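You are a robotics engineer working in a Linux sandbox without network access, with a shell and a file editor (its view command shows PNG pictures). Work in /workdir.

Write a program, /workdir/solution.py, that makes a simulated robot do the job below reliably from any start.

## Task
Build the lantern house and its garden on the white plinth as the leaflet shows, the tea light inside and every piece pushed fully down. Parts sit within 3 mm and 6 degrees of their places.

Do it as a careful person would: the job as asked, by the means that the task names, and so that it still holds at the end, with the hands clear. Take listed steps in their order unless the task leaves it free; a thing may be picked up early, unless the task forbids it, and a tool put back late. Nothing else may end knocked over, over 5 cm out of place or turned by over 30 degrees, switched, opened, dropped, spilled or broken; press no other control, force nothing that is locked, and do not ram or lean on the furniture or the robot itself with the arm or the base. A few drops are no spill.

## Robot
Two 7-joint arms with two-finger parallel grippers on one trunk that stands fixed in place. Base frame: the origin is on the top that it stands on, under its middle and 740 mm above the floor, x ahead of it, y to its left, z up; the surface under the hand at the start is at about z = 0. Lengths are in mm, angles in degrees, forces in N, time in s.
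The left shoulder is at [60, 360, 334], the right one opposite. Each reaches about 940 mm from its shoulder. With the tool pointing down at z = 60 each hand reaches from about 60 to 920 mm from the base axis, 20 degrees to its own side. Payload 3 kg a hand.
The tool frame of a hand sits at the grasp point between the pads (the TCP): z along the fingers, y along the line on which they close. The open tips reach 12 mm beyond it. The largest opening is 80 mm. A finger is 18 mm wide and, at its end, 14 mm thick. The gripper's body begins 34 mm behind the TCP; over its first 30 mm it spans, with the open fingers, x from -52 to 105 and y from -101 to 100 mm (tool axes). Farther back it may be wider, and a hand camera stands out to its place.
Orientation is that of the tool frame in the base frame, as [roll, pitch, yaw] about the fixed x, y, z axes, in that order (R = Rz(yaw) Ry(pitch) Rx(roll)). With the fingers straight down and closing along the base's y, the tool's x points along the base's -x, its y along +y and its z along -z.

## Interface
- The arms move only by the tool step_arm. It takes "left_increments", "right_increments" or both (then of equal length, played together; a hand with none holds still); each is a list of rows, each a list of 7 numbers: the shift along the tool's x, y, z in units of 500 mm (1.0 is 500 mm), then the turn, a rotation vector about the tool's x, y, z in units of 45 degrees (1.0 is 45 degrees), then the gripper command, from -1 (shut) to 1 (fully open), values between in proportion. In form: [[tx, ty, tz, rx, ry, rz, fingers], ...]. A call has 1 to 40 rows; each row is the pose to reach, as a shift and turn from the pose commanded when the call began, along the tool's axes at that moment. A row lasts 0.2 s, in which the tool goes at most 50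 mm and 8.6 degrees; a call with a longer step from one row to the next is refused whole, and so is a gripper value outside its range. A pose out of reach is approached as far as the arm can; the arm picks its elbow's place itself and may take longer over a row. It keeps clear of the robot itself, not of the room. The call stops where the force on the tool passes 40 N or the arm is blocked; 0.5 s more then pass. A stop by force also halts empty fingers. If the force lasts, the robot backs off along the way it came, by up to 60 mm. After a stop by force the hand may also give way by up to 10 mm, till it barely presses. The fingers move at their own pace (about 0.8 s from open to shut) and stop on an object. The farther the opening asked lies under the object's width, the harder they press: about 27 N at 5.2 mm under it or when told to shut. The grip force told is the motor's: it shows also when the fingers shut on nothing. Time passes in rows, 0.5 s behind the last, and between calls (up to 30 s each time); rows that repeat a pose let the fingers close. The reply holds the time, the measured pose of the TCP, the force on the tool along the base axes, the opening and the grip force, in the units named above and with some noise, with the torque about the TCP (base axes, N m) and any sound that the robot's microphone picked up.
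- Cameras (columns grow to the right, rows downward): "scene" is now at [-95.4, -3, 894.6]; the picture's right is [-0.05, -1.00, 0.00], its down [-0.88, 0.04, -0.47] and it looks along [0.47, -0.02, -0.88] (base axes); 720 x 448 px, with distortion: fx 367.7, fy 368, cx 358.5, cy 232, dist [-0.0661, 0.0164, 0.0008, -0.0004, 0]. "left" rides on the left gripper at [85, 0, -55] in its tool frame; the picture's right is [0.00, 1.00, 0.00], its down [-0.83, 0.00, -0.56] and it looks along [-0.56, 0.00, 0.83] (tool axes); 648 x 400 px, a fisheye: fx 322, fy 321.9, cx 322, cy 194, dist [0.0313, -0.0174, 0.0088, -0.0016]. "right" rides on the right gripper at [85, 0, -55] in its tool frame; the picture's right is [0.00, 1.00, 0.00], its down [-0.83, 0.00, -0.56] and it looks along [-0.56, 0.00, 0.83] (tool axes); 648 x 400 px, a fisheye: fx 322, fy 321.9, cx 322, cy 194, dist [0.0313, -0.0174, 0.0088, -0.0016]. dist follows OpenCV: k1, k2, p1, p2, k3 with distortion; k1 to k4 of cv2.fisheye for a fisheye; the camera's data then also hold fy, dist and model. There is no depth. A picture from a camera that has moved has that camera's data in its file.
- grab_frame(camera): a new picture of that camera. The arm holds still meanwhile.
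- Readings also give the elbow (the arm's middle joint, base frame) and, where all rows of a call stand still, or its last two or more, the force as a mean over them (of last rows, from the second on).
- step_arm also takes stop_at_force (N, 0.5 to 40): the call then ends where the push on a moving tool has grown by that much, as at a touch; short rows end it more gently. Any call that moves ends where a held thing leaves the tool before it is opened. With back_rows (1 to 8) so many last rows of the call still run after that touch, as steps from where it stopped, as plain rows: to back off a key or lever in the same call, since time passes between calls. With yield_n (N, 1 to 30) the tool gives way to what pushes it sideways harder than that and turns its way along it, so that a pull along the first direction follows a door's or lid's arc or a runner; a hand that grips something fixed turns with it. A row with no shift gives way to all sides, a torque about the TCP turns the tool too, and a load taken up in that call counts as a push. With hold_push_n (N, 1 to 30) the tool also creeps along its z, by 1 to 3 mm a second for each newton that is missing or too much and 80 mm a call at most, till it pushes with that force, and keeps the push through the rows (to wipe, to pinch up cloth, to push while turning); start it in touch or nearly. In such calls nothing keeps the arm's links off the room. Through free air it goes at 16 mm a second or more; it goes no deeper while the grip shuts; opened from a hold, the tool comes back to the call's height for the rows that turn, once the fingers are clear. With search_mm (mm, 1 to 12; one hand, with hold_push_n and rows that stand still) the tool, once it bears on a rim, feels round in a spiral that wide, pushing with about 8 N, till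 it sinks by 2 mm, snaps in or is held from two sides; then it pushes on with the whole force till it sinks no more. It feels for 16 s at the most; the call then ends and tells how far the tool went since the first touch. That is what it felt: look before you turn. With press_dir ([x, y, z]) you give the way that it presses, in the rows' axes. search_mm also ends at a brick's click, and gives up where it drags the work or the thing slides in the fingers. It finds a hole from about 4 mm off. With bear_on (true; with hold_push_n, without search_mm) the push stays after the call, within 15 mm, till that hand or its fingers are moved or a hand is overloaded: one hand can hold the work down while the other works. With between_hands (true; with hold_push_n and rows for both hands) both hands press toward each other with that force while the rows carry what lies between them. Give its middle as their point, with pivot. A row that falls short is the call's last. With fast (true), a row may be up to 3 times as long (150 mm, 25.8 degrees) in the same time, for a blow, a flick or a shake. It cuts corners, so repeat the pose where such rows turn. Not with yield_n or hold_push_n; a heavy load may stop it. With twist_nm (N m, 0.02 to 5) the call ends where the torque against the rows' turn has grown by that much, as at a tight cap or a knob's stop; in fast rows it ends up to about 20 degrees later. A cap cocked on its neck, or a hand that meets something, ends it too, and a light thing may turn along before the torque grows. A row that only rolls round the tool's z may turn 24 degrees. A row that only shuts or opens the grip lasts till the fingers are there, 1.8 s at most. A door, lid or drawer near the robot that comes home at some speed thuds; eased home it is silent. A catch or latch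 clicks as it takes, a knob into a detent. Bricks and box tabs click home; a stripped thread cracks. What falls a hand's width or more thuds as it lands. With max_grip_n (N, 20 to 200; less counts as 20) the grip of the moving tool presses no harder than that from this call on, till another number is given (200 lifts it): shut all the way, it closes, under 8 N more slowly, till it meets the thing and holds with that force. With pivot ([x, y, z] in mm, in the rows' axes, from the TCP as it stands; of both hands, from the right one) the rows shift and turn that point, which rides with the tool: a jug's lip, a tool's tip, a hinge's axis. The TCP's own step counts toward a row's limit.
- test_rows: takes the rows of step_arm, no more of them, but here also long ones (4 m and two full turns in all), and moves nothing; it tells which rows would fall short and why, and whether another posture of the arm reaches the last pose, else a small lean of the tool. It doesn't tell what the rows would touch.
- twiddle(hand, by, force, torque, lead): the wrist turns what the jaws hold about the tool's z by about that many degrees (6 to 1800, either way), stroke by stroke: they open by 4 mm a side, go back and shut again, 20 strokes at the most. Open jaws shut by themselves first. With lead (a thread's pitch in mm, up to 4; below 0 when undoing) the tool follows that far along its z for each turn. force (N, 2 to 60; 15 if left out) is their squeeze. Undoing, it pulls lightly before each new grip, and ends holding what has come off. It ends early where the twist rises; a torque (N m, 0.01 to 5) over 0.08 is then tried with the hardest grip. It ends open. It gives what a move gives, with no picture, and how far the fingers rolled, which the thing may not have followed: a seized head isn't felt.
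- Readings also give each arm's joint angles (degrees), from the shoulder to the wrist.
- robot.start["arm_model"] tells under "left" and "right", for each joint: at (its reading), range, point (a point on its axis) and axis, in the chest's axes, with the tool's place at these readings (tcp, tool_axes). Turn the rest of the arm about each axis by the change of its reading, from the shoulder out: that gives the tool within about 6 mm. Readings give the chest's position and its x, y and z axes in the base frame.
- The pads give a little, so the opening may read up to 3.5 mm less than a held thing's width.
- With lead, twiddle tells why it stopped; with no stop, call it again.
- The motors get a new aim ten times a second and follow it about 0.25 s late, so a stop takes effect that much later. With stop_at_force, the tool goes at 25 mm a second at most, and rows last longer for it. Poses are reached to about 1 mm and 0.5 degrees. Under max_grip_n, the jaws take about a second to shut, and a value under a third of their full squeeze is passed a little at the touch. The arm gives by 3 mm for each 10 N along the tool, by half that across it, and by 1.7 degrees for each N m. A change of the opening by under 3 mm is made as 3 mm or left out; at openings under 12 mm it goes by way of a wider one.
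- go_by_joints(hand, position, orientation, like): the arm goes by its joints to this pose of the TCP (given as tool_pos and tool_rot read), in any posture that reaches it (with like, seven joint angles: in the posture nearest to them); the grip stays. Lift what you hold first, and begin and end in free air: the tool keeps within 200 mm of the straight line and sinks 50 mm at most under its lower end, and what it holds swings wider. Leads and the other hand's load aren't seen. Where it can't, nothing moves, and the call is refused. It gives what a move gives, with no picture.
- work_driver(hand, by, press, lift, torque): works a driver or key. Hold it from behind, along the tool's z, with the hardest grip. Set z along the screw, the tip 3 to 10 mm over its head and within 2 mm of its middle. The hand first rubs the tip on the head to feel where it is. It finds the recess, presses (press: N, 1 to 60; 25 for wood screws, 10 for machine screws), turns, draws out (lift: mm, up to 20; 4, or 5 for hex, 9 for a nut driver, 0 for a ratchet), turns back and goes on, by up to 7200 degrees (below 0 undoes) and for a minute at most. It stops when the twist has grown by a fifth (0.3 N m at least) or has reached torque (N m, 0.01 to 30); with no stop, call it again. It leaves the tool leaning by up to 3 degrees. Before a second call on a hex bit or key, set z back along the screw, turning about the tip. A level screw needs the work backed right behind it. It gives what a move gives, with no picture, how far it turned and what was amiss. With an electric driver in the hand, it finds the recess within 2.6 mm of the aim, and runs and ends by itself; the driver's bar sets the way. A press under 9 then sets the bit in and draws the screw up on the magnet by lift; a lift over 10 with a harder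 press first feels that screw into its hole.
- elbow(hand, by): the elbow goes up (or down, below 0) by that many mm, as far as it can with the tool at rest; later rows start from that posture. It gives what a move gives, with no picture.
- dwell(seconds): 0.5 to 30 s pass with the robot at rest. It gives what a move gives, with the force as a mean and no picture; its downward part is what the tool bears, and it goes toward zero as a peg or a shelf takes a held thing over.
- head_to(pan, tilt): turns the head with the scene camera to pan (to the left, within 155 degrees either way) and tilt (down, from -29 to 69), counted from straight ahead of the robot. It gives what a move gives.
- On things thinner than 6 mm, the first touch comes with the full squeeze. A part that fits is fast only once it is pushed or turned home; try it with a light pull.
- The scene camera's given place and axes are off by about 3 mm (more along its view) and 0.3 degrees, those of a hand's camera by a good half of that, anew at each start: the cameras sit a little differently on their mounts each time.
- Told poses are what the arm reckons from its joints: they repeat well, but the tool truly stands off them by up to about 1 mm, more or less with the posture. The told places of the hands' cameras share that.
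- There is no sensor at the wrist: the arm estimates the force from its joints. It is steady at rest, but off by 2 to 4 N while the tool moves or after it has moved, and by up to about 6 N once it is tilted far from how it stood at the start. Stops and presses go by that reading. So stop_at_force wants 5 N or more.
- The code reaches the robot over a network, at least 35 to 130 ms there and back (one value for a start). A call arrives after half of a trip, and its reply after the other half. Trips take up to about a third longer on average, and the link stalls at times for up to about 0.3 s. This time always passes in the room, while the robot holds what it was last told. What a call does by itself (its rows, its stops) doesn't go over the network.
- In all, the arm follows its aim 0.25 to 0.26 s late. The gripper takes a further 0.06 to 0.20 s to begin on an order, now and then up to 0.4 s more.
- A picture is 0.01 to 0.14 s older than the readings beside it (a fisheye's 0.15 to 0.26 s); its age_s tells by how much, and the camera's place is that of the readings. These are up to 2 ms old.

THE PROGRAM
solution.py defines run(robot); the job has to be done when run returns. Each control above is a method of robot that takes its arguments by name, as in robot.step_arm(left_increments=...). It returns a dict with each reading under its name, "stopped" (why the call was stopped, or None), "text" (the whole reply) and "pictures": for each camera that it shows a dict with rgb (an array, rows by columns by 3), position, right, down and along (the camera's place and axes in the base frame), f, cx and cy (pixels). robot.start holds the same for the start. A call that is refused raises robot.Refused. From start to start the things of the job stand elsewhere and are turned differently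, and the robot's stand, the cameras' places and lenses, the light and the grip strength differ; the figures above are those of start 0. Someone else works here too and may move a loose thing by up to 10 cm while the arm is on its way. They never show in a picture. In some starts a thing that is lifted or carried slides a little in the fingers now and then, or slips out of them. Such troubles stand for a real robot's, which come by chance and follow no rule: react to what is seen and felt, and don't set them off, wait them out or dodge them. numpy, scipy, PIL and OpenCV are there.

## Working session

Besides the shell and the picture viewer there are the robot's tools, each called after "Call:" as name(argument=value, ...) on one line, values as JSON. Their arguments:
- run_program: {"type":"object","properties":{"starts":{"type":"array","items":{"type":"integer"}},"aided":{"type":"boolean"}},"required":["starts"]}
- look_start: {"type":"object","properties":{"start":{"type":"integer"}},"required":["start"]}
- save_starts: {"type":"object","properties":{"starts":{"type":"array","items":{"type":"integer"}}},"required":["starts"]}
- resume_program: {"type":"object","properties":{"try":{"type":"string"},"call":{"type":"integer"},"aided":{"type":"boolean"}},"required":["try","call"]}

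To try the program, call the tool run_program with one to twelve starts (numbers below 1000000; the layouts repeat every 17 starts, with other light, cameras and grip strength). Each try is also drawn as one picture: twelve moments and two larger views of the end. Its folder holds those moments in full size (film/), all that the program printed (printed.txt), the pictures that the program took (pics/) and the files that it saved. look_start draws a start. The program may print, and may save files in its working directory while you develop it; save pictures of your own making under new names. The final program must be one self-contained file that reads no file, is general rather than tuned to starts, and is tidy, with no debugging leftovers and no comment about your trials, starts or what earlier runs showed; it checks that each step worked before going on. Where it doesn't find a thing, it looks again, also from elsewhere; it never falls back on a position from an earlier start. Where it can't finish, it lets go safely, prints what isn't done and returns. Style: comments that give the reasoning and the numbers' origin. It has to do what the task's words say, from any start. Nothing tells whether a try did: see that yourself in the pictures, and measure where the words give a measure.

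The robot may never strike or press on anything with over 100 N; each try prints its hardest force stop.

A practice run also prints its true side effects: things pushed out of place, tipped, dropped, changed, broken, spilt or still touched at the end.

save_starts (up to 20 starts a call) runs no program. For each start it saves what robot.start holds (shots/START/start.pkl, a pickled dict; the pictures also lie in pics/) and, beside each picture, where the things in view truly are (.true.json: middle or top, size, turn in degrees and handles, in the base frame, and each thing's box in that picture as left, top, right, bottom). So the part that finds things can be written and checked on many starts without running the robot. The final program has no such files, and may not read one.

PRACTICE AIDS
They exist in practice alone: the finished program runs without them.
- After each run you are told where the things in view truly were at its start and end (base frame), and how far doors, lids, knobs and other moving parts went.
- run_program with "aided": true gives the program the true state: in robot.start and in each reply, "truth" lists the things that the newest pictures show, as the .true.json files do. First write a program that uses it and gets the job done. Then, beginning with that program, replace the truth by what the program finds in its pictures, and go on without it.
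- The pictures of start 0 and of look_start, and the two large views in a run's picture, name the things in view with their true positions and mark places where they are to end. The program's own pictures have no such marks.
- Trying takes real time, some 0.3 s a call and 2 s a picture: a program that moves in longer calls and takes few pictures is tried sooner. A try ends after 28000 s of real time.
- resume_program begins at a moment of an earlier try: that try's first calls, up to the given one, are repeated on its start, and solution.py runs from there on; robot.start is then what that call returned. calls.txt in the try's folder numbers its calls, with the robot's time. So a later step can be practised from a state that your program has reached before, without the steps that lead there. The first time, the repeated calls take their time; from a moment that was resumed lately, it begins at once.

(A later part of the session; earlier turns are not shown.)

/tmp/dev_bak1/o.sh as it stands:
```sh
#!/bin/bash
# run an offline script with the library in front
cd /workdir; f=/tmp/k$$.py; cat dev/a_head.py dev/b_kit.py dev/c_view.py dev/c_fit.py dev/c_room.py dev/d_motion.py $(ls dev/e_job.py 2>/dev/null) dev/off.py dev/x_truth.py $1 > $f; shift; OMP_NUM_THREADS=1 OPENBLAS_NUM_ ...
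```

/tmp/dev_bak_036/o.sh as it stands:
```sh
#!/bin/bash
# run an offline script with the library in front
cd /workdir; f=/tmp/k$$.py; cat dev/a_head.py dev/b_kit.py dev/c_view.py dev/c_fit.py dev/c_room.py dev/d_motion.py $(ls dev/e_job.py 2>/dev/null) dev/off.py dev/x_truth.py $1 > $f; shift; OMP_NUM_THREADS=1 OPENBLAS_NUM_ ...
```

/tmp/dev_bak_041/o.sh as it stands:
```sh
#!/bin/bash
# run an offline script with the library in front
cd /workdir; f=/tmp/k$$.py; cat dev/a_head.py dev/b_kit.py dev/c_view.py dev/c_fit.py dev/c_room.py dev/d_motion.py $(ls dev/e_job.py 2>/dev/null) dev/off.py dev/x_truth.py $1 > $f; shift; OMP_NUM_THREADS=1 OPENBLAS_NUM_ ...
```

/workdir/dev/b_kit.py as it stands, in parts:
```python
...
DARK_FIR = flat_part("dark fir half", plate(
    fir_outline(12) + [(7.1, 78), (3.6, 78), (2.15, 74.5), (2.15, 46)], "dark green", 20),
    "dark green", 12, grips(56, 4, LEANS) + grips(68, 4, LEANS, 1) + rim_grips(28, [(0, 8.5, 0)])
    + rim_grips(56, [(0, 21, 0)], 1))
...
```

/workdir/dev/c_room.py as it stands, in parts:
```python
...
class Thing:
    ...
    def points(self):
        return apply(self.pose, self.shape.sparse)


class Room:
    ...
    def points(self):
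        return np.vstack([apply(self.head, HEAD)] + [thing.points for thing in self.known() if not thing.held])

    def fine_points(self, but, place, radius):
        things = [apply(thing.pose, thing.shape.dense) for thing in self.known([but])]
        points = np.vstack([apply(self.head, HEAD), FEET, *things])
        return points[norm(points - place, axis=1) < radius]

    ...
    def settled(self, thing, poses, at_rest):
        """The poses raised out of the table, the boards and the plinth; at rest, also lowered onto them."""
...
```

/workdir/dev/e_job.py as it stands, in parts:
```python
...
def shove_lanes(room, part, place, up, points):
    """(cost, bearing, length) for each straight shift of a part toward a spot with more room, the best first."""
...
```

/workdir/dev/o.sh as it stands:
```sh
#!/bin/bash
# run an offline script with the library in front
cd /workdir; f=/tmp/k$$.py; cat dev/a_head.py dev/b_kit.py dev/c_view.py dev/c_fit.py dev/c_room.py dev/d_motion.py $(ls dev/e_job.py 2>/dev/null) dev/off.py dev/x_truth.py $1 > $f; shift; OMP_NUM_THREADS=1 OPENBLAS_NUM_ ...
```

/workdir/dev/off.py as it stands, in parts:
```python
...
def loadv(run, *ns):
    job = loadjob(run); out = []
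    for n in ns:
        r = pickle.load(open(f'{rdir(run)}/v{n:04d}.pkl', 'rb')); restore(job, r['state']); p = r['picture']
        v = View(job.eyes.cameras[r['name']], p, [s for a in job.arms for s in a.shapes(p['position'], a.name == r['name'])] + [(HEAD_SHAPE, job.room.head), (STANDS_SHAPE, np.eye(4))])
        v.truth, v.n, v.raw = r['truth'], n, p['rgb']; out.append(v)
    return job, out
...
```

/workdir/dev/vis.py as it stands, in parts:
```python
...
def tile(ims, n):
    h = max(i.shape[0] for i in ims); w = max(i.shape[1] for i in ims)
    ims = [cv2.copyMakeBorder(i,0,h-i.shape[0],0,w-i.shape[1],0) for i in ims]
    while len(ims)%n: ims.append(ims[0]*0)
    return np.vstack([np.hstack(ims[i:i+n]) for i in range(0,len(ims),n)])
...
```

Call:
run_program(starts=[86,88,89,90,91,94,95,97,98,99,100,101], aided=true)

```text
start 86: the program ran to its end; ended at 1235 s after 684 calls; force stops 0; side effects: none; picture: runs/041_start86/film.png
truly, at the start (base frame, mm): house plinth middle [293.0, -21.0, 11.0], turned 1.0 degrees; battery tea light middle [218.0, 243.0, 24.0], turned 114.0 degrees; door gable middle [440.0, 245.0, 62.0], turned -90.0 degrees; window gable middle [505.0, 245.0, 62.0], turned -90.0 degrees; side wall middle [310.0, 245.0, 36.0], turned -90.0 degrees; dark fir half middle [375.0, 375.0, 47.0], turned -90.0 degrees; pale fir half middle [440.0, -385.0, 48.0], turned -90.0 degrees; picket fence middle [310.0, -385.0, 28.0], turned -90.0 degrees; side wall middle [375.0, 245.0, 36.0], turned -90.0 degrees; dark fir half middle [440.0, 375.0, 47.0], turned -90.0 degrees; pale fir half middle [500.0, -385.0, 48.0], turned -90.0 degrees; picket fence middle [370.0, -385.0, 28.0], turned -90.0 degrees; house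 roof middle [440.0, -260.0, 41.0], turned -90.0 degrees; brick chimney middle [551.0, -341.0, 12.0], turned -122.0 degrees; wooden snowman middle [334.0, -150.0, 13.0], turned -21.0 degrees; house leaflet middle [630.0, -5.0, 133.0], turned -90.0 degrees
truly, at the end (base frame, mm): house plinth middle [294.0, -22.0, 11.0], turned 1.0 degrees; door gable middle [295.0, -36.0, 60.0], turned -178.0 degrees; window gable middle [293.0, 36.0, 60.0], turned 2.0 degrees; side wall middle [334.0, 1.0, 46.0], turned -89.0 degrees; dark fir half middle [396.0, 21.0, 45.0], turned 1.0 degrees; pale fir half middle [396.0, 21.0, 58.0], turned -89.0 degrees; picket fence middle [344.0, -89.0, 26.0], turned -179.0 degrees; side wall middle [254.0, -1.0, 46.0], turned -89.0 degrees; dark fir half middle [191.0, 16.0, 45.0], turned 1.0 degrees; pale fir half middle [191.0, 16.0, 58.0], turned -89.0 degrees; picket fence middle [248.0, -91.0, 26.0], turned 1.0 degrees; house roof middle [294.0, 1.0, 103.0], turned -178.0 degrees; brick chimney middle [294.0, 1.0, 134.0], turned 2.0 degrees; wooden snowman middle [400.0, -54.0, 42.0], turned 180.0 degrees; parts board middle [380.0, -310.0, 10.0], turned -90.0 degrees; parts board middle [377.0, 300.0, 10.0], turned -90.0 degrees
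there was no room to grip the chimney.
The lantern house and its garden are built.

start 88: the program ran to its end; ended at 1230 s after 685 calls; force stops 0; side effects: none; picture: runs/041_start88/film.png
truly, at the start (base frame, mm): house plinth middle [299.0, -50.0, 11.0], turned -93.0 degrees; battery tea light middle [187.0, 193.0, 27.0], turned 91.0 degrees; door gable middle [390.0, 195.0, 62.0], turned -90.0 degrees; window gable middle [455.0, 195.0, 62.0], turned -90.0 degrees; side wall middle [260.0, 195.0, 36.0], turned -90.0 degrees; dark fir half middle [325.0, 325.0, 47.0], turned -90.0 degrees; pale fir half middle [390.0, -435.0, 48.0], turned -90.0 degrees; picket fence middle [260.0, -435.0, 28.0], turned -90.0 degrees; side wall middle [325.0, 195.0, 36.0], turned -90.0 degrees; dark fir half middle [390.0, 325.0, 47.0], turned -90.0 degrees; pale fir half middle [450.0, -435.0, 48.0], turned -90.0 degrees; picket fence middle [320.0, -435.0, 28.0], turned -90.0 degrees; house roof middle [390.0, -310.0, 41.0], turned -90.0 degrees; brick chimney middle [255.0, -335.0, 30.0], turned -90.0 degrees; wooden snowman middle [283.0, -265.0, 42.0], turned 167.0 degrees; house leaflet middle [580.0, -55.0, 133.0], turned -90.0 degrees
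truly, at the end (base frame, mm): house plinth middle [299.0, -50.0, 11.0], turned -93.0 degrees; door gable middle [285.0, -49.0, 60.0], turned -93.0 degrees; window gable middle [357.0, -53.0, 60.0], turned -93.0 degrees; side wall middle [319.0, -91.0, 46.0], turned 177.0 degrees; dark fir half middle [334.0, -154.0, 45.0], turned -93.0 degrees; pale fir half middle [334.0, -154.0, 58.0], turned 177.0 degrees; picket fence middle [229.0, -94.0, 26.0], turned -92.0 degrees; dark fir half middle [344.0, 50.0, 45.0], turned 87.0 degrees; pale fir half middle [344.0, 50.0, 58.0], turned 177.0 degrees; picket fence middle [233.0, 1.0, 26.0], turned -93.0 degrees; house roof middle [321.0, -51.0, 103.0], turned -93.0 degrees; brick chimney middle [321.0, -51.0, 134.0], turned -93.0 degrees; wooden snowman middle [259.0, -153.0, 42.0], turned 167.0 degrees; parts board middle [330.0, -360.0, 10.0], turned -90.0 degrees
The lantern house and its garden are built.

start 89: the program ran to its end; ended at 1330 s after 738 calls; force stops 0; side effects: none; picture: runs/041_start89/film.png
truly, at the start (base frame, mm): house plinth middle [247.0, -53.0, 11.0], turned 179.0 degrees; battery tea light middle [167.0, 158.0, 24.0], turned -115.0 degrees; door gable middle [389.0, 194.0, 62.0], turned -90.0 degrees; window gable middle [454.0, 194.0, 62.0], turned -90.0 degrees; side wall middle [259.0, 193.0, 36.0], turned -90.0 degrees; dark fir half middle [323.0, 323.0, 47.0], turned -90.0 degrees; pale fir half middle [390.0, -435.0, 48.0], turned -90.0 degrees; picket fence middle [260.0, -435.0, 28.0], turned -90.0 degrees; side wall middle [324.0, 193.0, 36.0], turned -90.0 degrees; dark fir half middle [388.0, 324.0, 47.0], turned -90.0 degrees; pale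 fir half middle [450.0, -435.0, 48.0], turned -90.0 degrees; picket fence middle [320.0, -435.0, 28.0], turned -90.0 degrees; house roof middle [390.0, -310.0, 41.0], turned -90.0 degrees; brick chimney middle [506.0, -429.0, 12.0], turned 111.0 degrees; wooden snowman middle [283.0, -224.0, 34.0], turned -120.0 degrees; house leaflet middle [580.0, -55.0, 133.0], turned -90.0 degrees
truly, at the end (base frame, mm): house plinth middle [247.0, -53.0, 11.0], turned 179.0 degrees; door gable middle [248.0, -38.0, 60.0], turned 179.0 degrees; window gable middle [246.0, -110.0, 60.0], turned 179.0 degrees; side wall middle [207.0, -73.0, 46.0], turned -91.0 degrees; dark fir half middle [144.0, -90.0, 45.0], turned -1.0 degrees; pale fir half middle [144.0, -90.0, 58.0], turned 89.0 degrees; picket fence middle [201.0, 17.0, 26.0], turned -1.0 degrees; side wall middle [287.0, -75.0, 46.0], turned -91.0 degrees; dark fir half middle [348.0, -94.0, 45.0], turned -1.0 degrees; pale fir half middle [348.0, -94.0, 58.0], turned 89.0 degrees; picket fence middle [297.0, 14.0, 26.0], turned 179.0 degrees; house roof middle [247.0, -75.0, 103.0], turned -1.0 degrees; brick chimney middle [247.0, -75.0, 134.0], turned 179.0 degrees; wooden snowman middle [143.0, -15.0, 42.0], turned -143.0 degrees; parts board middle [330.0, -360.0, 10.0], turned -90.0 degrees
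the right (stopped (right hand): the held th
The lantern house and its garden are built.

start 90: the program ran to its end; ended at 1171 s after 625 calls; force stops 0; side effects: none; picture: runs/041_start90/film.png
truly, at the start (base frame, mm): house plinth middle [305.0, 58.0, 11.0], turned -161.0 degrees; battery tea light middle [228.0, 333.0, 24.0], turned 11.0 degrees; door gable middle [448.0, 352.0, 62.0], turned -86.0 degrees; window gable middle [512.0, 356.0, 62.0], turned -86.0 degrees; side wall middle [318.0, 343.0, 36.0], turned -86.0 degrees; dark fir half middle [374.0, 477.0, 47.0], turned -86.0 degrees; pale fir half middle [440.0, -335.0, 48.0], turned -90.0 degrees; picket fence middle [310.0, -335.0, 28.0], turned -90.0 degrees; side wall middle [383.0, 348.0, 36.0], turned -86.0 degrees; dark fir half middle [439.0, 482.0, 47.0], turned -86.0 degrees; pale fir half middle [500.0, -335.0, 48.0], turned -90.0 degrees; picket fence middle [370.0, -335.0, 28.0], turned -90.0 degrees; house roof middle [440.0, -210.0, 41.0], turned -90.0 degrees; brick chimney middle [305.0, -235.0, 30.0], turned -90.0 degrees; wooden snowman middle [354.0, -231.0, 42.0], turned -39.0 degrees; house leaflet middle [630.0, 45.0, 133.0], turned -90.0 degrees
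truly, at the end (base frame, mm): house plinth middle [305.0, 58.0, 11.0], turned -161.0 degrees; door gable middle [301.0, 72.0, 60.0], turned -161.0 degrees; window gable middle [324.0, 3.0, 60.0], turned -161.0 degrees; side wall middle [275.0, 24.0, 46.0], turned -71.0 degrees; dark fir half middle [222.0, -12.0, 45.0], turned 19.0 degrees; pale fir half middle [222.0, -13.0, 58.0], turned -71.0 degrees; picket fence middle [238.0, 107.0, 26.0], turned 19.0 degrees; side wall middle [350.0, 50.0, 46.0], turned -71.0 degrees; dark fir half middle [415.0, 53.0, 45.0], turned -161.0 degrees; pale fir half middle [414.0, 53.0, 58.0], turned 108.0 degrees; picket fence middle [329.0, 138.0, 26.0], turned -161.0 degrees; house roof middle [313.0, 37.0, 103.0], turned 19.0 degrees; brick chimney middle [313.0, 37.0, 134.0], turned -161.0 degrees; wooden snowman middle [195.0, 58.0, 42.0], turned -108.0 degrees; parts board middle [385.0, 403.0, 10.0], turned -86.0 degrees; parts board middle [380.0, -260.0, 10.0], turned -90.0 degrees
The lantern house and its garden are built.

start 91: the program ran to its end; ended at 1306 s after 672 calls; force stops 0; side effects: none; picture: runs/041_start91/film.png
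truly, at the start (base frame, mm): house plinth middle [287.0, 27.0, 11.0], turned -167.0 degrees; battery tea light middle [215.0, 376.0, 27.0], turned 19.0 degrees; door gable middle [390.0, 295.0, 62.0], turned -90.0 degrees; window gable middle [455.0, 295.0, 62.0], turned -90.0 degrees; side wall middle [260.0, 295.0, 36.0], turned -90.0 degrees; dark fir half middle [325.0, 425.0, 47.0], turned -90.0 degrees; pale fir half middle [423.0, -389.0, 48.0], turned -87.0 degrees; picket fence middle [294.0, -396.0, 28.0], turned -87.0 degrees; side wall middle [325.0, 295.0, 36.0], turned -90.0 degrees; dark fir half middle [390.0, 425.0, 47.0], turned -90.0 degrees; pale fir half middle [483.0, -386.0, 48.0], turned -87.0 degrees; picket fence middle [353.0, -393.0, 28.0], turned -87.0 degrees; house roof middle [417.0, -265.0, 41.0], turned -87.0 degrees; brick chimney middle [313.0, -317.0, 30.0], turned -33.0 degrees; wooden snowman middle [280.0, -232.0, 43.0], turned -87.0 degrees; house leaflet middle [580.0, 45.0, 133.0], turned -90.0 degrees
truly, at the end (base frame, mm): house plinth middle [287.0, 27.0, 11.0], turned -167.0 degrees; window gable middle [299.0, -29.0, 60.0], turned -168.0 degrees; side wall middle [252.0, -3.0, 46.0], turned -77.0 degrees; dark fir half middle [196.0, -34.0, 45.0], turned 13.0 degrees; pale fir half middle [196.0, -34.0, 58.0], turned 103.0 degrees; picket fence middle [225.0, 83.0, 26.0], turned 13.0 degrees; side wall middle [331.0, 14.0, 46.0], turned -77.0 degrees; dark fir half middle [395.0, 11.0, 45.0], turned -168.0 degrees; pale fir half middle [396.0, 11.0, 58.0], turned 102.0 degrees; picket fence middle [319.0, 104.0, 26.0], turned -167.0 degrees; house roof middle [292.0, 6.0, 103.0], turned -167.0 degrees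; brick chimney middle [292.0, 6.0, 134.0], turned 13.0 degrees; wooden snowman middle [177.0, 39.0, 42.0], turned 166.0 degrees; parts board middle [328.0, 350.0, 10.0], turned -90.0 degrees; parts board middle [359.0, -318.0, 10.0], turned -87.0 degrees
The lantern house and its garden are built.

start 94: the program ran to its end; ended at 1196 s after 651 calls; force stops 0; side effects: none; picture: runs/041_start94/film.png
truly, at the start (base frame, mm): house plinth middle [279.0, 100.0, 11.0], turned -145.0 degrees; battery tea light middle [245.0, 504.0, 27.0], turned -22.0 degrees; door gable middle [437.0, 397.0, 62.0], turned -99.0 degrees; window gable middle [501.0, 388.0, 62.0], turned -99.0 degrees; side wall middle [308.0, 417.0, 36.0], turned -99.0 degrees; dark fir half middle [392.0, 536.0, 47.0], turned -99.0 degrees; pale fir half middle [440.0, -285.0, 48.0], turned -90.0 degrees; picket fence middle [310.0, -285.0, 28.0], turned -90.0 degrees; side wall middle [372.0, 407.0, 36.0], turned -99.0 degrees; dark fir half middle [456.0, 526.0, 47.0], turned -99.0 degrees; pale fir half middle [500.0, -285.0, 48.0], turned -90.0 degrees; picket fence middle [370.0, -285.0, 28.0], turned -90.0 degrees; house roof middle [440.0, -160.0, 41.0], turned -90.0 degrees; brick chimney middle [356.0, -216.0, 30.0], turned -147.0 degrees; wooden snowman middle [295.0, -213.0, 21.0], turned 177.0 degrees; house leaflet middle [630.0, 95.0, 133.0], turned -90.0 degrees
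truly, at the end (base frame, mm): house plinth middle [279.0, 100.0, 11.0], turned -145.0 degrees; door gable middle [271.0, 111.0, 60.0], turned -145.0 degrees; window gable middle [313.0, 53.0, 60.0], turned -145.0 degrees; side wall middle [259.0, 59.0, 46.0], turned -55.0 degrees; dark fir half middle [218.0, 8.0, 45.0], turned -145.0 degrees; pale fir half middle [218.0, 8.0, 58.0], turned -56.0 degrees; picket fence middle [201.0, 128.0, 26.0], turned 35.0 degrees; side wall middle [324.0, 105.0, 46.0], turned -55.0 degrees; dark fir half middle [386.0, 126.0, 45.0], turned -145.0 degrees; pale fir half middle [385.0, 126.0, 58.0], turned 125.0 degrees; picket fence middle [279.0, 183.0, 26.0], turned -145.0 degrees; house roof middle [292.0, 82.0, 103.0], turned -145.0 degrees; brick chimney middle [292.0, 82.0, 134.0], turned -145.0 degrees; wooden snowman middle [173.0, 68.0, 42.0], turned 155.0 degrees; parts board middle [386.0, 461.0, 10.0], turned -99.0 degrees
the plinth has moved.
The lantern house and its garden are built.

start 95: the program ran to its end; ended at 1203 s after 662 calls; force stops 0; side effects: none; picture: runs/041_start95/film.png
truly, at the start (base frame, mm): house plinth middle [234.0, -103.0, 11.0], turned -86.0 degrees; battery tea light middle [167.0, 162.0, 24.0], turned 172.0 degrees; door gable middle [390.0, 145.0, 62.0], turned -90.0 degrees; window gable middle [455.0, 145.0, 62.0], turned -90.0 degrees; side wall middle [260.0, 145.0, 36.0], turned -90.0 degrees; dark fir half middle [325.0, 275.0, 47.0], turned -90.0 degrees; pale fir half middle [390.0, -485.0, 48.0], turned -90.0 degrees; picket fence middle [260.0, -485.0, 28.0], turned -90.0 degrees; side wall middle [325.0, 145.0, 36.0], turned -90.0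 degrees; dark fir half middle [390.0, 275.0, 47.0], turned -90.0 degrees; pale fir half middle [450.0, -485.0, 48.0], turned -90.0 degrees; picket fence middle [320.0, -485.0, 28.0], turned -90.0 degrees; house roof middle [390.0, -360.0, 41.0], turned -90.0 degrees; brick chimney middle [505.0, -507.0, 12.0], turned -4.0 degrees; wooden snowman middle [301.0, -290.0, 42.0], turned 74.0 degrees; house leaflet middle [580.0, -105.0, 133.0], turned -90.0 degrees
truly, at the end (base frame, mm): house plinth middle [234.0, -104.0, 11.0], turned -86.0 degrees; door gable middle [220.0, -105.0, 60.0], turned -86.0 degrees; window gable middle [292.0, -100.0, 60.0], turned -86.0 degrees; side wall middle [259.0, -142.0, 46.0], turned -176.0 degrees; dark fir half middle [280.0, -203.0, 45.0], turned 94.0 degrees; pale fir half middle [280.0, -202.0, 58.0], turned 3.0 degrees; picket fence middle [169.0, -156.0, 26.0], turned -87.0 degrees; dark fir half middle [267.0, 1.0, 45.0], turned 94.0 degrees; pale fir half middle [267.0, 1.0, 58.0], turned 4.0 degrees; picket fence middle [163.0, -60.0, 26.0], turned 93.0 degrees; house roof middle [256.0, -102.0, 103.0], turned -86.0 degrees; brick chimney middle [256.0, -102.0, 134.0], turned -86.0 degrees; wooden snowman middle [206.0, -211.0, 42.0], turned 77.0 degrees; parts board middle [331.0, -410.0, 10.0], turned -90.0 degrees
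The lantern house and its garden are built.

start 97: the program ran to its end; ended at 1094 s after 640 calls; force stops 0; side effects: none; picture: runs/041_start97/film.png
truly, at the start (base frame, mm): house plinth middle [343.0, -87.0, 11.0], turned 6.0 degrees; battery tea light middle [132.0, 231.0, 19.0], turned 127.0 degrees; door gable middle [440.0, 145.0, 62.0], turned -90.0 degrees; window gable middle [505.0, 145.0, 62.0], turned -90.0 degrees; side wall middle [310.0, 145.0, 36.0], turned -90.0 degrees; dark fir half middle [375.0, 275.0, 47.0], turned -90.0 degrees; pale fir half middle [440.0, -485.0, 48.0], turned -90.0 degrees; picket fence middle [310.0, -485.0, 28.0], turned -90.0 degrees; side wall middle [375.0, 145.0, 36.0], turned -90.0 degrees; dark fir half middle [440.0, 275.0, 47.0], turned -90.0 degrees; pale fir half middle [500.0, -485.0, 48.0], turned -90.0 degrees; picket fence middle [370.0, -485.0, 28.0], turned -90.0 degrees; house roof middle [440.0, -360.0, 41.0], turned -90.0 degrees; brick chimney middle [529.0, -387.0, 30.0], turned -88.0 degrees; wooden snowman middle [316.0, -352.0, 42.0], turned 76.0 degrees; parts board middle [380.0, -410.0, 10.0], turned -90.0 degrees
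truly, at the end (base frame, mm): house plinth middle [343.0, -87.0, 11.0], turned 6.0 degrees; door gable middle [344.0, -101.0, 60.0], turned -174.0 degrees; window gable middle [337.0, -29.0, 60.0], turned -174.0 degrees; side wall middle [381.0, -61.0, 46.0], turned -84.0 degrees; dark fir half middle [440.0, -36.0, 45.0], turned 6.0 degrees; pale fir half middle [440.0, -36.0, 58.0], turned 96.0 degrees; picket fence middle [398.0, -149.0, 26.0], turned 7.0 degrees; side wall middle [301.0, -69.0, 46.0], turned -84.0 degrees; dark fir half middle [237.0, -58.0, 45.0], turned 6.0 degrees; pale fir half middle [237.0, -58.0, 58.0], turned -84.0 degrees; picket fence middle [303.0, -159.0, 26.0], turned -174.0 degrees; house roof middle [341.0, -65.0, 103.0], turned -174.0 degrees; brick chimney middle [341.0, -65.0, 134.0], turned 6.0 degrees; wooden snowman middle [451.0, -110.0, 42.0], turned 87.0 degrees; parts board middle [381.0, -410.0, 10.0], turned -90.0 degrees
The lantern house and its garden are built.

start 98: the program ran to its end; ended at 1586 s after 639 calls; force stops 0; side effects: none; picture: runs/041_start98/film.png
truly, at the start (base frame, mm): house plinth middle [246.0, -112.0, 11.0], turned -173.0 degrees; battery tea light middle [209.0, 236.0, 27.0], turned -177.0 degrees; door gable middle [390.0, 195.0, 62.0], turned -90.0 degrees; window gable middle [455.0, 195.0, 62.0], turned -90.0 degrees; side wall middle [260.0, 195.0, 36.0], turned -90.0 degrees; dark fir half middle [325.0, 325.0, 47.0], turned -90.0 degrees; pale fir half middle [403.0, -484.0, 48.0], turned -86.0 degrees; picket fence middle [274.0, -493.0, 28.0], turned -86.0 degrees; side wall middle [325.0, 195.0, 36.0], turned -90.0 degrees; dark fir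 half middle [390.0, 325.0, 47.0], turned -90.0 degrees; pale fir half middle [463.0, -480.0, 48.0], turned -86.0 degrees; picket fence middle [333.0, -489.0, 28.0], turned -86.0 degrees; house roof middle [370.0, -362.0, 41.0], turned -109.0 degrees; brick chimney middle [262.0, -393.0, 30.0], turned -86.0 degrees; wooden snowman middle [257.0, -328.0, 43.0], turned -86.0 degrees; house leaflet middle [580.0, -55.0, 133.0], turned -90.0 degrees
truly, at the end (base frame, mm): house plinth middle [246.0, -112.0, 11.0], turned -173.0 degrees; door gable middle [245.0, -99.0, 60.0], turned -173.0 degrees; window gable middle [254.0, -170.0, 60.0], turned -173.0 degrees; side wall middle [210.0, -139.0, 46.0], turned 97.0 degrees; dark fir half middle [608.0, 171.0, 2.0], turned -71.0 degrees; pale fir half middle [403.0, -484.0, 48.0], turned -86.0 degrees; picket fence middle [274.0, -493.0, 28.0], turned -86.0 degrees; side wall middle [289.0, -129.0, 46.0], turned -83.0 degrees; dark fir half middle [150.0, -164.0, 45.0], turned 6.0 degrees; pale fir half middle [463.0, -480.0, 48.0], turned -86.0 degrees; picket fence middle [333.0, -489.0, 28.0], turned -86.0 degrees; house roof middle [249.0, -134.0, 103.0], turned 7.0 degrees; brick chimney middle [249.0, -134.0, 134.0], turned -173.0 degrees; wooden snowman middle [257.0, -328.0, 43.0], turned -86.0 degrees; parts board middle [338.0, -413.0, 10.0], turned -86.0 degrees
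truly, parts that move: door lever turns from 0 (shut) to 40 (open) degrees: -0 at the start, -0 to -0 on the way, -0 at the end
the left (stopped (left hand): the held thin
there was no room to grip the dark fir half.
Stopped, as there was no room to grip the dark fir half. Not done: dark fir half, pale fir half, pale fir half, picket f

start 99: the program ran to its end; ended at 1134 s after 637 calls; force stops 0; side effects: none; picture: runs/041_start99/film.png
truly, at the start (base frame, mm): house plinth middle [256.0, -65.0, 11.0], turned -16.0 degrees; battery tea light middle [152.0, 110.0, 19.0], turned 176.0 degrees; door gable middle [403.0, 257.0, 62.0], turned -90.0 degrees; window gable middle [468.0, 257.0, 62.0], turned -90.0 degrees; side wall middle [273.0, 258.0, 36.0], turned -90.0 degrees; dark fir half middle [339.0, 388.0, 47.0], turned -90.0 degrees; pale fir half middle [390.0, -435.0, 48.0], turned -90.0 degrees; picket fence middle [260.0, -435.0, 28.0], turned -90.0 degrees; side wall middle [338.0, 258.0, 36.0], turned -90.0 degrees; dark fir half middle [404.0, 387.0, 47.0], turned -90.0 degrees; pale fir half middle [450.0, -435.0, 48.0], turned -90.0 degrees; picket fence middle [320.0, -435.0, 28.0], turned -90.0 degrees; house roof middle [390.0, -285.0, 41.0], turned 31.0 degrees; brick chimney middle [327.0, -513.0, 12.0], turned 91.0 degrees; wooden snowman middle [258.0, -338.0, 21.0], turned 6.0 degrees; house leaflet middle [588.0, -61.0, 133.0], turned -89.0 degrees
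truly, at the end (base frame, mm): house plinth middle [257.0, -64.0, 11.0], turned -16.0 degrees; door gable middle [253.0, -78.0, 60.0], turned 164.0 degrees; window gable middle [273.0, -9.0, 60.0], turned -16.0 degrees; side wall middle [301.0, -54.0, 46.0], turned -106.0 degrees; dark fir half middle [366.0, -54.0, 45.0], turned -16.0 degrees; pale fir half middle [366.0, -54.0, 58.0], turned -106.0 degrees; picket fence middle [285.0, -143.0, 26.0], turned -16.0 degrees; side wall middle [225.0, -32.0, 46.0], turned -106.0 degrees; dark fir half middle [169.0, 2.0, 45.0], turned -16.0 degrees; pale fir half middle [169.0, 1.0, 58.0], turned -106.0 degrees; picket fence middle [192.0, -117.0, 26.0], turned -15.0 degrees; house roof middle [263.0, -43.0, 103.0], turned -16.0 degrees; brick chimney middle [263.0, -44.0, 134.0], turned -16.0 degrees; wooden snowman middle [348.0, -127.0, 42.0], turned -120.0 degrees; parts board middle [330.0, -360.0, 10.0], turned -90.0 degrees; parts board middle [344.0, 313.0, 10.0], turned -90.0 degrees
The lantern house and its garden are built.

start 100: the program ran to its end; ended at 1234 s after 684 calls; force stops 0; side effects: none; picture: runs/041_start100/film.png
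truly, at the start (base frame, mm): house plinth middle [296.0, 82.0, 11.0], turned -88.0 degrees; door gable middle [390.0, 345.0, 62.0], turned -90.0 degrees; window gable middle [455.0, 345.0, 62.0], turned -90.0 degrees; side wall middle [260.0, 345.0, 36.0], turned -90.0 degrees; dark fir half middle [325.0, 475.0, 47.0], turned -90.0 degrees; pale fir half middle [390.0, -285.0, 48.0], turned -90.0 degrees; picket fence middle [260.0, -285.0, 28.0], turned -90.0 degrees; side wall middle [325.0, 345.0, 36.0], turned -90.0 degrees; dark fir half middle [390.0, 475.0, 47.0], turned -90.0 degrees; pale fir half middle [450.0, -285.0, 48.0], turned -90.0 degrees; picket fence middle [320.0, -285.0, 28.0], turned -90.0 degrees; house roof middle [390.0, -160.0, 41.0], turned -90.0 degrees; brick chimney middle [274.0, -198.0, 30.0], turned -114.0 degrees; wooden snowman middle [255.0, -120.0, 43.0], turned -90.0 degrees; house leaflet middle [580.0, 95.0, 133.0], turned -90.0 degrees; parts board middle [330.0, 400.0, 10.0], turned -90.0 degrees
truly, at the end (base frame, mm): house plinth middle [296.0, 82.0, 11.0], turned -88.0 degrees; door gable middle [282.0, 81.0, 60.0], turned -88.0 degrees; window gable middle [354.0, 84.0, 60.0], turned -88.0 degrees; side wall middle [320.0, 43.0, 46.0], turned 2.0 degrees; dark fir half middle [341.0, -19.0, 45.0], turned 92.0 degrees; pale fir half middle [341.0, -19.0, 58.0], turned -178.0 degrees; picket fence middle [231.0, 31.0, 26.0], turned 92.0 degrees; side wall middle [317.0, 123.0, 46.0], turned -177.0 degrees; dark fir half middle [332.0, 186.0, 45.0], turned -88.0 degrees; pale fir half middle [332.0, 186.0, 58.0], turned 2.0 degrees; picket fence middle [227.0, 126.0, 26.0], turned -88.0 degrees; house roof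 middle [319.0, 83.0, 103.0], turned -87.0 degrees; brick chimney middle [319.0, 82.0, 134.0], turned -87.0 degrees; wooden snowman middle [266.0, -25.0, 42.0], turned -84.0 degrees; parts board middle [333.0, 400.0, 10.0], turned -90.0 degrees
The lantern house and its garden are built.

start 101: the program ran to its end; ended at 1135 s after 654 calls; force stops 0; side effects: none; picture: runs/041_start101/film.png
truly, at the start (base frame, mm): house plinth middle [263.0, 27.0, 11.0], turned 15.0 degrees; battery tea light middle [215.0, 238.0, 23.0], turned 129.0 degrees; door gable middle [440.0, 245.0, 62.0], turned -90.0 degrees; window gable middle [505.0, 245.0, 62.0], turned -90.0 degrees; side wall middle [310.0, 245.0, 36.0], turned -90.0 degrees; dark fir half middle [375.0, 375.0, 47.0], turned -90.0 degrees; pale fir half middle [440.0, -385.0, 48.0], turned -90.0 degrees; picket fence middle [310.0, -385.0, 28.0], turned -90.0 degrees; side wall middle [375.0, 245.0, 36.0], turned -90.0 degrees; dark fir half middle [440.0, 375.0, 47.0], turned -90.0 degrees; pale fir half middle [500.0, -385.0, 48.0], turned -90.0 degrees; picket fence middle [370.0, -385.0, 28.0], turned -90.0 degrees; house roof middle [449.0, -241.0, 41.0], turned -104.0 degrees; brick chimney middle [334.0, -464.0, 12.0], turned -93.0 degrees; wooden snowman middle [500.0, -505.0, 13.0], turned 180.0 degrees; house leaflet middle [630.0, -5.0, 133.0], turned -90.0 degrees
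truly, at the end (base frame, mm): house plinth middle [263.0, 27.0, 11.0], turned 15.0 degrees; door gable middle [267.0, 13.0, 60.0], turned -165.0 degrees; side wall middle [296.0, 58.0, 46.0], turned -75.0 degrees; dark fir half middle [351.0, 92.0, 45.0], turned 15.0 degrees; pale fir half middle [351.0, 92.0, 58.0], turned -75.0 degrees; picket fence middle [327.0, -27.0, 26.0], turned -165.0 degrees; side wall middle [218.0, 38.0, 46.0], turned -75.0 degrees; dark fir half middle [154.0, 39.0, 45.0], turned 15.0 degrees; pale fir half middle [154.0, 40.0, 58.0], turned -75.0 degrees; picket fence middle [234.0, -51.0, 26.0], turned 15.0 degrees; house roof middle [257.0, 48.0, 103.0], turned -165.0 degrees; brick chimney middle [257.0, 48.0, 134.0], turned -165.0 degrees; wooden snowman middle [373.0, 20.0, 42.0], turned -80.0 degrees; parts board middle [380.0, -310.0, 10.0], turned -90.0 degrees; parts board middle [381.0, 300.0, 10.0], turned -90.0 degrees
The lantern house and its garden are built.
```

```bash
cd /workdir; grep -v "  pass\|^OFF\|^      #" runs/041_start98/log.txt | sed -n '/held thin/,$p' | cut -c1-200 | head -60; echo; grep -v "  pass\|^OFF\|^      #" runs/041_start98/log.txt | grep -B8 -m1 "held thin" | cut -c1-200
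```

```text
    #377 go_by_joints ['heard: thud', 'stopped (left hand): the held thing left the tool; the commanded pose is now the measured one']
Trying again, as the left arm did not arrive (stopped (left hand): the held thing left the tool; the commanded pose is now the measured one).
== #377 dark fir half t=736.7 cpu=214
  locate* dark fir half [381, 384] True [s0.97 c0.85 g0.82 e0.80] [589.8 180.1   2.5] yaw 73 lean 90 TRUE d [-0.7  0.2  0.5] tilt 90 [6.  5.4 3.4] 1.6s
  locate* dark fir half [387, 390] True [s0.98 c0.84 g0.80 e0.84] [590.1 180.    1.8] yaw 73 lean 90 TRUE d [-0.4  0.2 -0.2] tilt 90 [6.4 6.3 6.3] 1.5s
  locate dark fir half [387, 390] True [s0.99 c0.84 g0.80 e0.83] [590.1 179.9   1.7] yaw 73 lean 90 TRUE d [-0.3  0.1 -0.3] tilt 90 [6.3] 0.1s
  locate* dark fir half [396, 399] True [s0.97 c0.87 g0.86 e0.82] [589.6 180.3   2.6] yaw 73 lean 90 TRUE d [-0.9  0.4  0.6] tilt 90 [6.5 6.5 6.4] 1.4s
  locate dark fir half [396, 399] True [s0.98 c0.87 g0.85 e0.83] [590.  180.3   2.1] yaw 73 lean 90 TRUE d [-0.5  0.4  0.1] tilt 90 [6.5] 0.1s
  plan inf None 0.0s
  locate dark fir half [403] True [s0.88 c0.79 g0.63 e0.91] [-0.1  0.1  0.1  0.   0.   0.1] 0.2 TRUE d [ 0.2  0.3 -0.1] tilt 0 dyaw 0.0
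  plan 7.1 ('left', 4, 24, 15, 2) 4.7s
  locate dark fir half [403, 408] True [s0.88 c0.82 g0.61 e0.81] [ 0.1  0.1  0.1  0.   0.  -0. ] 0.2 TRUE d [ 0.5  0.5 -0.1] tilt 0 dyaw -0.0
  #411 take w 3.8 [s0.49 c0.97 g0.48 e0.65]
    #415 REFUSED go_by_joints: it found no way there; nothing moved
REFUSED left [ 48.1 -11.2   5.2 124.8  14.2 -16.8 -50.2] [ 82.   13.7  -4.7 129.1  24.6  41.5  65.2] [-10.  -40.7  -7.2 145.4  -4.8  75.3   0.7]
  hold dark fir half [422, 423] [s0.84 c0.87 g0.64 e0.83] [-3.   1.   7.   0.2  0.1 -1.3] w 3.5 TRUE d [-0.2  1.  -0.4] tilt 0 dyaw 1.5
  confirm dark fir half [436, 437] True [s0.86 c0.82 g0.64 e0.89] [-0.3 -0.1 -0.  -0.  -0.  -1. ] 0.3 TRUE d [-0.3  0.4 -0.1] tilt 0 dyaw -0.0
== #438 dark fir half t=845.5 cpu=233
  locate* dark fir half [445, 448] True [s0.97 c0.88 g0.86 e0.82] [590.5 179.6   1.7] yaw 73 lean 90 TRUE d [ 0.1 -0.2 -0.3] tilt 90 [6.5 6.5 3.7] 1.5s
  locate dark fir half [445, 448] True [s0.97 c0.88 g0.86 e0.83] [590.7 179.6   1.6] yaw 73 lean 90 TRUE d [ 0.3 -0.2 -0.4] tilt 90 [6.6] 0.1s
  plan inf None 0.0s
  #448 shove 34.6 ('left', array([536.8, 202.9,  16.9]), array([561.7, 190. ,  16.9])) 23.8s
Trying again, as there was no room to grip the dark fir half.
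== #455 dark fir half t=901.1 cpu=260
  ALARM dark fir half [459] TRUE d [-21.7   3.8  -0.4] tilt 90
  locate* dark fir half [462, 465] True [s0.96 c0.86 g0.84 e0.79] [612.8 175.9   2. ] yaw 73 lean 90 TRUE d [ 0.4  0.  -0. ] tilt 90 [6.2 6.2 3.2] 1.6s
  locate dark fir half [462, 465] True [s0.96 c0.85 g0.83 e0.79] [613.  175.9   1.8] yaw 73 lean 90 TRUE d [ 0.5  0.  -0.2] tilt 90 [6.2] 0.1s
  locate* dark fir half [469, 472] True [s0.97 c0.85 g0.83 e0.76] [612.7 176.1   1.6] yaw 73 lean 90 TRUE d [ 0.2  0.3 -0.4] tilt 90 [6.1 6.1 6.1] 1.4s
  locate dark fir half [469, 472] True [s0.97 c0.86 g0.85 e0.76] [612.7 176.1   1.6] yaw 73 lean 90 TRUE d [ 0.3  0.3 -0.4] tilt 90 [6.2] 0.1s
  plan inf None 0.0s
  #472 shove inf None 35.7s
Trying again, as there was no room to grip the dark fir half.
== #472 dark fir half t=928.3 cpu=301
  locate* dark fir half [478, 481] True [s0.96 c0.86 g0.84 e0.76] [612.8 176.    1.8] yaw 73 lean 90 TRUE d [ 0.3  0.2 -0.2] tilt 90 [6.1 6.1 2.5] 1.8s
  locate dark fir half [478, 481] True [s0.97 c0.87 g0.85 e0.75] [612.7 176.    1.9] yaw 73 lean 90 TRUE d [ 0.3  0.2 -0.1] tilt 90 [6.2] 0.1s
  plan inf None 0.0s
  #481 shove inf None 34.2s
Trying again, as there was no room to grip the dark fir half.
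== #481 dark fir half t=971.3 cpu=339
  locate* dark fir half [487, 490] True [s0.96 c0.87 g0.85 e0.77] [612.8 176.1   2. ] yaw 73 lean 90 TRUE d [ 0.3  0.2 -0. ] tilt 90 [6.2 6.2 6.2] 1.8s
  locate dark fir half [487, 490] True [s0.97 c0.88 g0.86 e0.77] [612.8 176.1   2. ] yaw 73 lean 90 TRUE d [0.3 0.2 0. ] tilt 90 [6.2] 0.1s
  plan inf None 0.0s
  #490 shove 44.5 ('left', array([617.2, 221.1,  17.2]), array([550.2, 209.3,  17.2])) 31.1s
Trying again, as there was no room to grip the dark fir half.
== #498 dark fir half t=1060.6 cpu=374
  ALARM dark fir half [502] TRUE d [18.3 -5.8  0. ] tilt 90
  locate* dark fir half [505, 508] True [s0.99 c0.86 g0.84 e0.85] [594.  182.1   2.2] yaw 109 lean 90 TRUE d [-0.5 -0.1  0.2] tilt 90 [6.6 3.  2.8] 1.7s
  locate dark fir half [505, 508] True [s0.99 c0.86 g0.84 e0.85] [594.3 182.1   1.8] yaw 110 lean 90 TRUE d [-0.2 -0.1 -0.2] tilt 90 [6.6] 0.1s
  locate* dark fir half [511, 514] True [s0.98 c0.85 g0.83 e0.86] [593.8 182.1   2.1] yaw 109 lean 90 TRUE d [-0.7 -0.1  0.1] tilt 90 [6.6 6.5 6.5] 1.6s
  locate dark fir half [511, 514] True [s0.99 c0.85 g0.84 e0.86] [593.7 182.1   2.1] yaw 109 lean 90 TRUE d [-0.7 -0.   0.1] tilt 90 [6.5] 0.1s
  plan inf None 0.0s
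  #514 shove 34.3 ('left', array([544.7, 207.8,  16.9]), array([568.2, 192.5,  16.9])) 24.5s
Trying again, as there was no room to grip the dark fir half.
== #521 dark fir half t=1122.2 cpu=404
  ALARM dark fir half [525] TRUE d [-10.7   3.    0.1] tilt 90
  locate* dark fir half [528, 531] True [s0.98 c0.84 g0.81 e0.83] [604.4 179.1   1.7] yaw 107 lean 90 TRUE d [-0.1 -0.  -0.3] tilt 90 [6.3 6.3 6.2] 1.7s
  locate dark fir half [528, 531] True [s0.98 c0.84 g0.82 e0.82] [604.4 179.1   1.6] yaw 107 lean 90 TRUE d [-0.  -0.  -0.4] tilt 90 [6.3] 0.1s
  locate* dark fir half [535, 538] True [s0.98 c0.85 g0.83 e0.85] [604.3 179.    1.6] yaw 107 lean 90 TRUE d [-0.1 -0.1 -0.4] tilt 90 [6.5 6.5 3.3] 1.6s
  locate dark fir half [535, 538] True [s0.98 c0.85 g0.83 e0.85] [604.3 179.1   1.6] yaw 107 lean 90 TRUE d [-0.1 -0.1 -0.4] tilt 90 [6.5] 0.1s
  plan inf None 0.0s

  hold chimney [345, 346] [s0.87 c0.92 g0.54 e0.85] [-0.6  0.2 -0.3 -0.8 -1.2 -0.4] w 24.2 TRUE d [-0.4  0.6  0.2] tilt 1 dyaw 0.4
  confirm chimney [355, 356] True [s0.76 c0.90 g0.52 e0.80] [ 1.3  0.1 -0.   0.  -0.  -0.4] 1.3 TRUE d [-0.3  0.2 -0. ] tilt 0 dyaw -0.5
== #357 dark fir half t=691.7 cpu=201
  locate house parts board [364] False [s0.59 c0.95 g0.94 e0.54] [330.4 250.5   9.8] yaw -0 lean 0 TRUE d [ 0.4  0.5 -0.2] tilt 0 dyaw -0.1 [5.2 4.9] 0.1s
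  locate dark fir half [364] True [s0.87 c0.82 g0.67 e0.91] [-0.1  0.4  0.1  0.   0.   0.6] 0.5 TRUE d [-0.3  0.3 -0.5] tilt 0 dyaw 0.5
  plan 11.2 ('left', 4, 24, 15, 2) 6.1s
  locate dark fir half [364, 369] True [s0.87 c0.84 g0.63 e0.85] [-0.   0.   0.2  0.   0.   0.1] 0.2 TRUE d [0.3 0.6 0.1] tilt 0 dyaw 0.0
  #372 take w 3.8 [s0.46 c0.97 g0.46 e0.75]
    #377 go_by_joints ['heard: thud', 'stopped (left hand): the held thing left the tool; the commanded pose is now the measured one']
```

View /workdir/runs/041_start98/film.png

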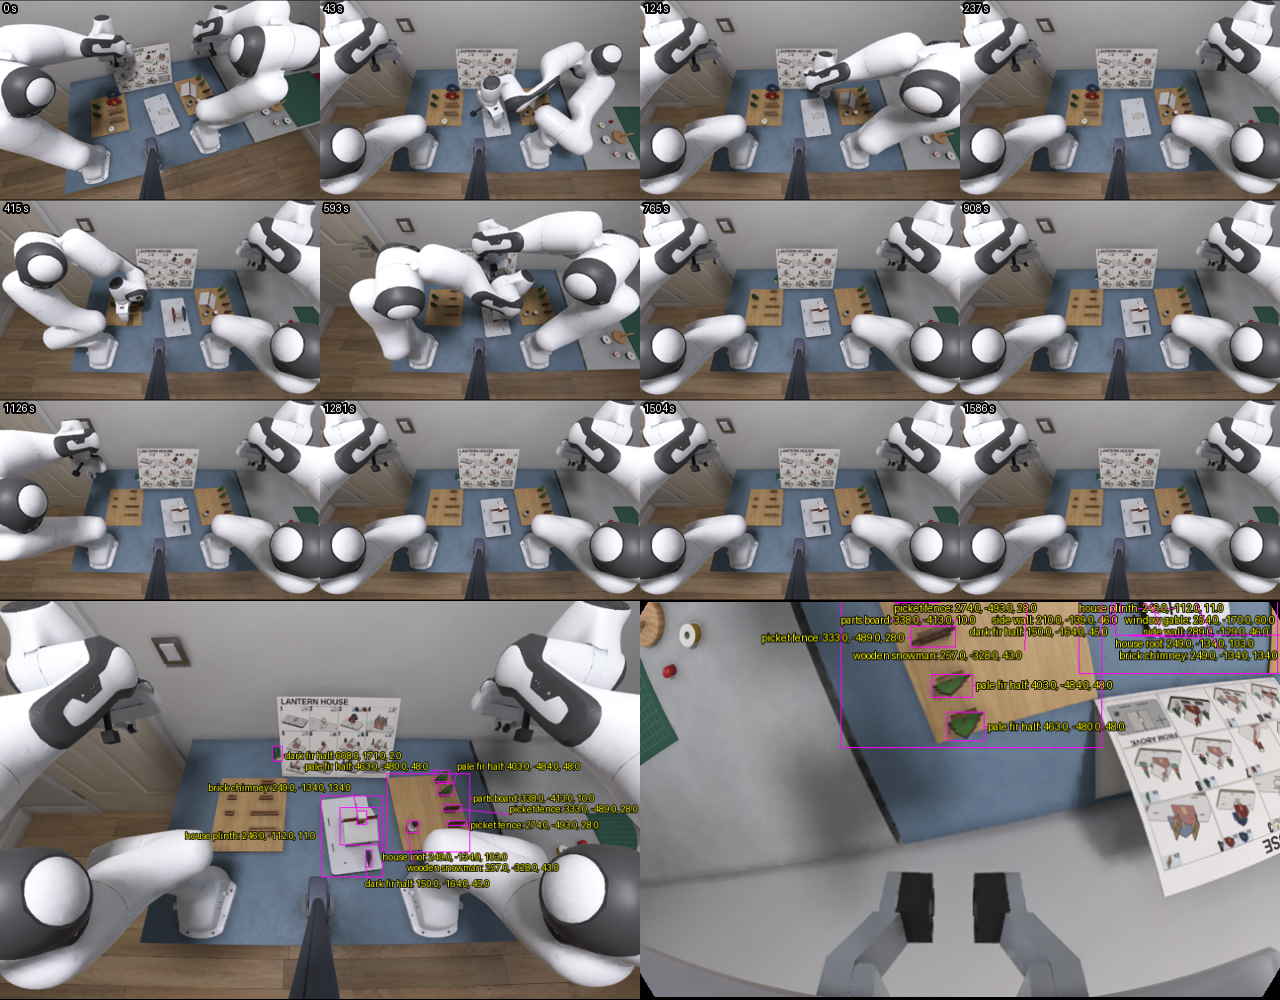

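```bash
cd /workdir; cat > /tmp/tt.py <<'E'
ims=[]
job,V=loadv('041_start98',445,448,511,514)
for v in V: ims.append(cv2.cvtColor(v.raw,cv2.COLOR_RGB2BGR))
cv2.imwrite('/tmp/a.png',tile(ims,2))
job,V=loadv('041_start98',448); room=job.room
t=[p for p in room.parts if p.kind is DARK_FIR and p.base is None][0]
place=room.settled(t,np.array([t.pose]),at_rest=False)[0]
pts=room.fine_points(t,t.centre,320); up=place[:3,1]*np.sign(place[2,1])
print(t.centre, t.points.min(0), t.points.max(0), room.leaflet.points.min(0), room.leaflet.points.max(0), room.wall)
for l in shove_lanes(room,t,place,up,pts): print(np.round(l,1))
E
dev/o.sh /tmp/tt.py; cat dev/t_mc.py
```

```text
[590.02 180.26   2.12] [550.27 158.87  -0.03] [628.91 212.91   0.32] [ 483.96 -264.29    8.  ] [633.95 156.23 265.21] 700
[ 9.1 72.6 70. ]
[10.4 87.6 70. ]
[ 13.7 102.6  70. ]
[ 16.  117.6  70. ]
[ 27.2 342.6  25. ]
[ 27.4 357.6  25. ]
[28.2 57.6 45. ]
[ 28.3 312.6  35. ]
[ 28.4 327.6  25. ]
[ 29.  387.6  25. ]
[29.  42.6 30. ]
[ 29.  372.6  25. ]
[ 29.2 267.6  60. ]
[ 29.4 297.6  50. ]
[ 30.  237.6  60. ]
[ 30.8 282.6  60. ]
[ 31.4 252.6  60. ]
[ 31.5 132.6  60. ]
[ 31.6 207.6  60. ]
[ 32.6 147.6  60. ]
[ 32.8 162.6  60. ]
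[ 33.3 222.6  60. ]
[ 34.3 192.6  60. ]
[ 34.6 177.6  60. ]
def parked(job):
    for a in job.arms: a.posture=a.parked; a.tool=a.chain.tools(a.parked)[0]; a.load=None; a.missed=[]
def rescue(job,t,seat,n=4,say=print):
    room=job.room; out=[]
    for i in range(n+1):
        t0=time.time(); room.head=np.eye(4)
        try: w=plan_pick(job.arms,t,seat) if seat is not None else cheapest(next(([w] for c in roomy_grips(room,t,t.pose) for a in job.arms if (w:=way_to_take(a,t,*c)).cost<np.inf),[]))
        except Trouble as e: out.append(str(e)); break
        if w.cost<np.inf: out.append(f'pick {w.cost:.0f} {w.arm.name} w{w.width} l{lean(w.goals[-1]@DOWN):.0f} {time.time()-t0:.0f}s'); return True,out
        if i==n: break
        x,y,_=t.centre
        if np.hypot(x,y)<HEAD_REACH: room.head=pose(yaw=np.degrees(np.arctan2(y,x))%180-90)
        w=plan_shove(job.arms,t)
        if w.cost==np.inf:
            out.append(f'no shove {time.time()-t0:.0f}s')
            if len(out)>1 and out[-2].startswith('no'): break
            continue
        d=(w.goals[-1]-w.goals[-3])[:3,3]; d-=8*unit(d); t.pose=pose(*d)@t.pose
        out.append(f'shove {w.cost:.0f} {w.arm.name} l{lean(w.goals[-1]@DOWN):.0f} by {d[:2].round()} {time.time()-t0:.0f}s')
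    return False,out
```

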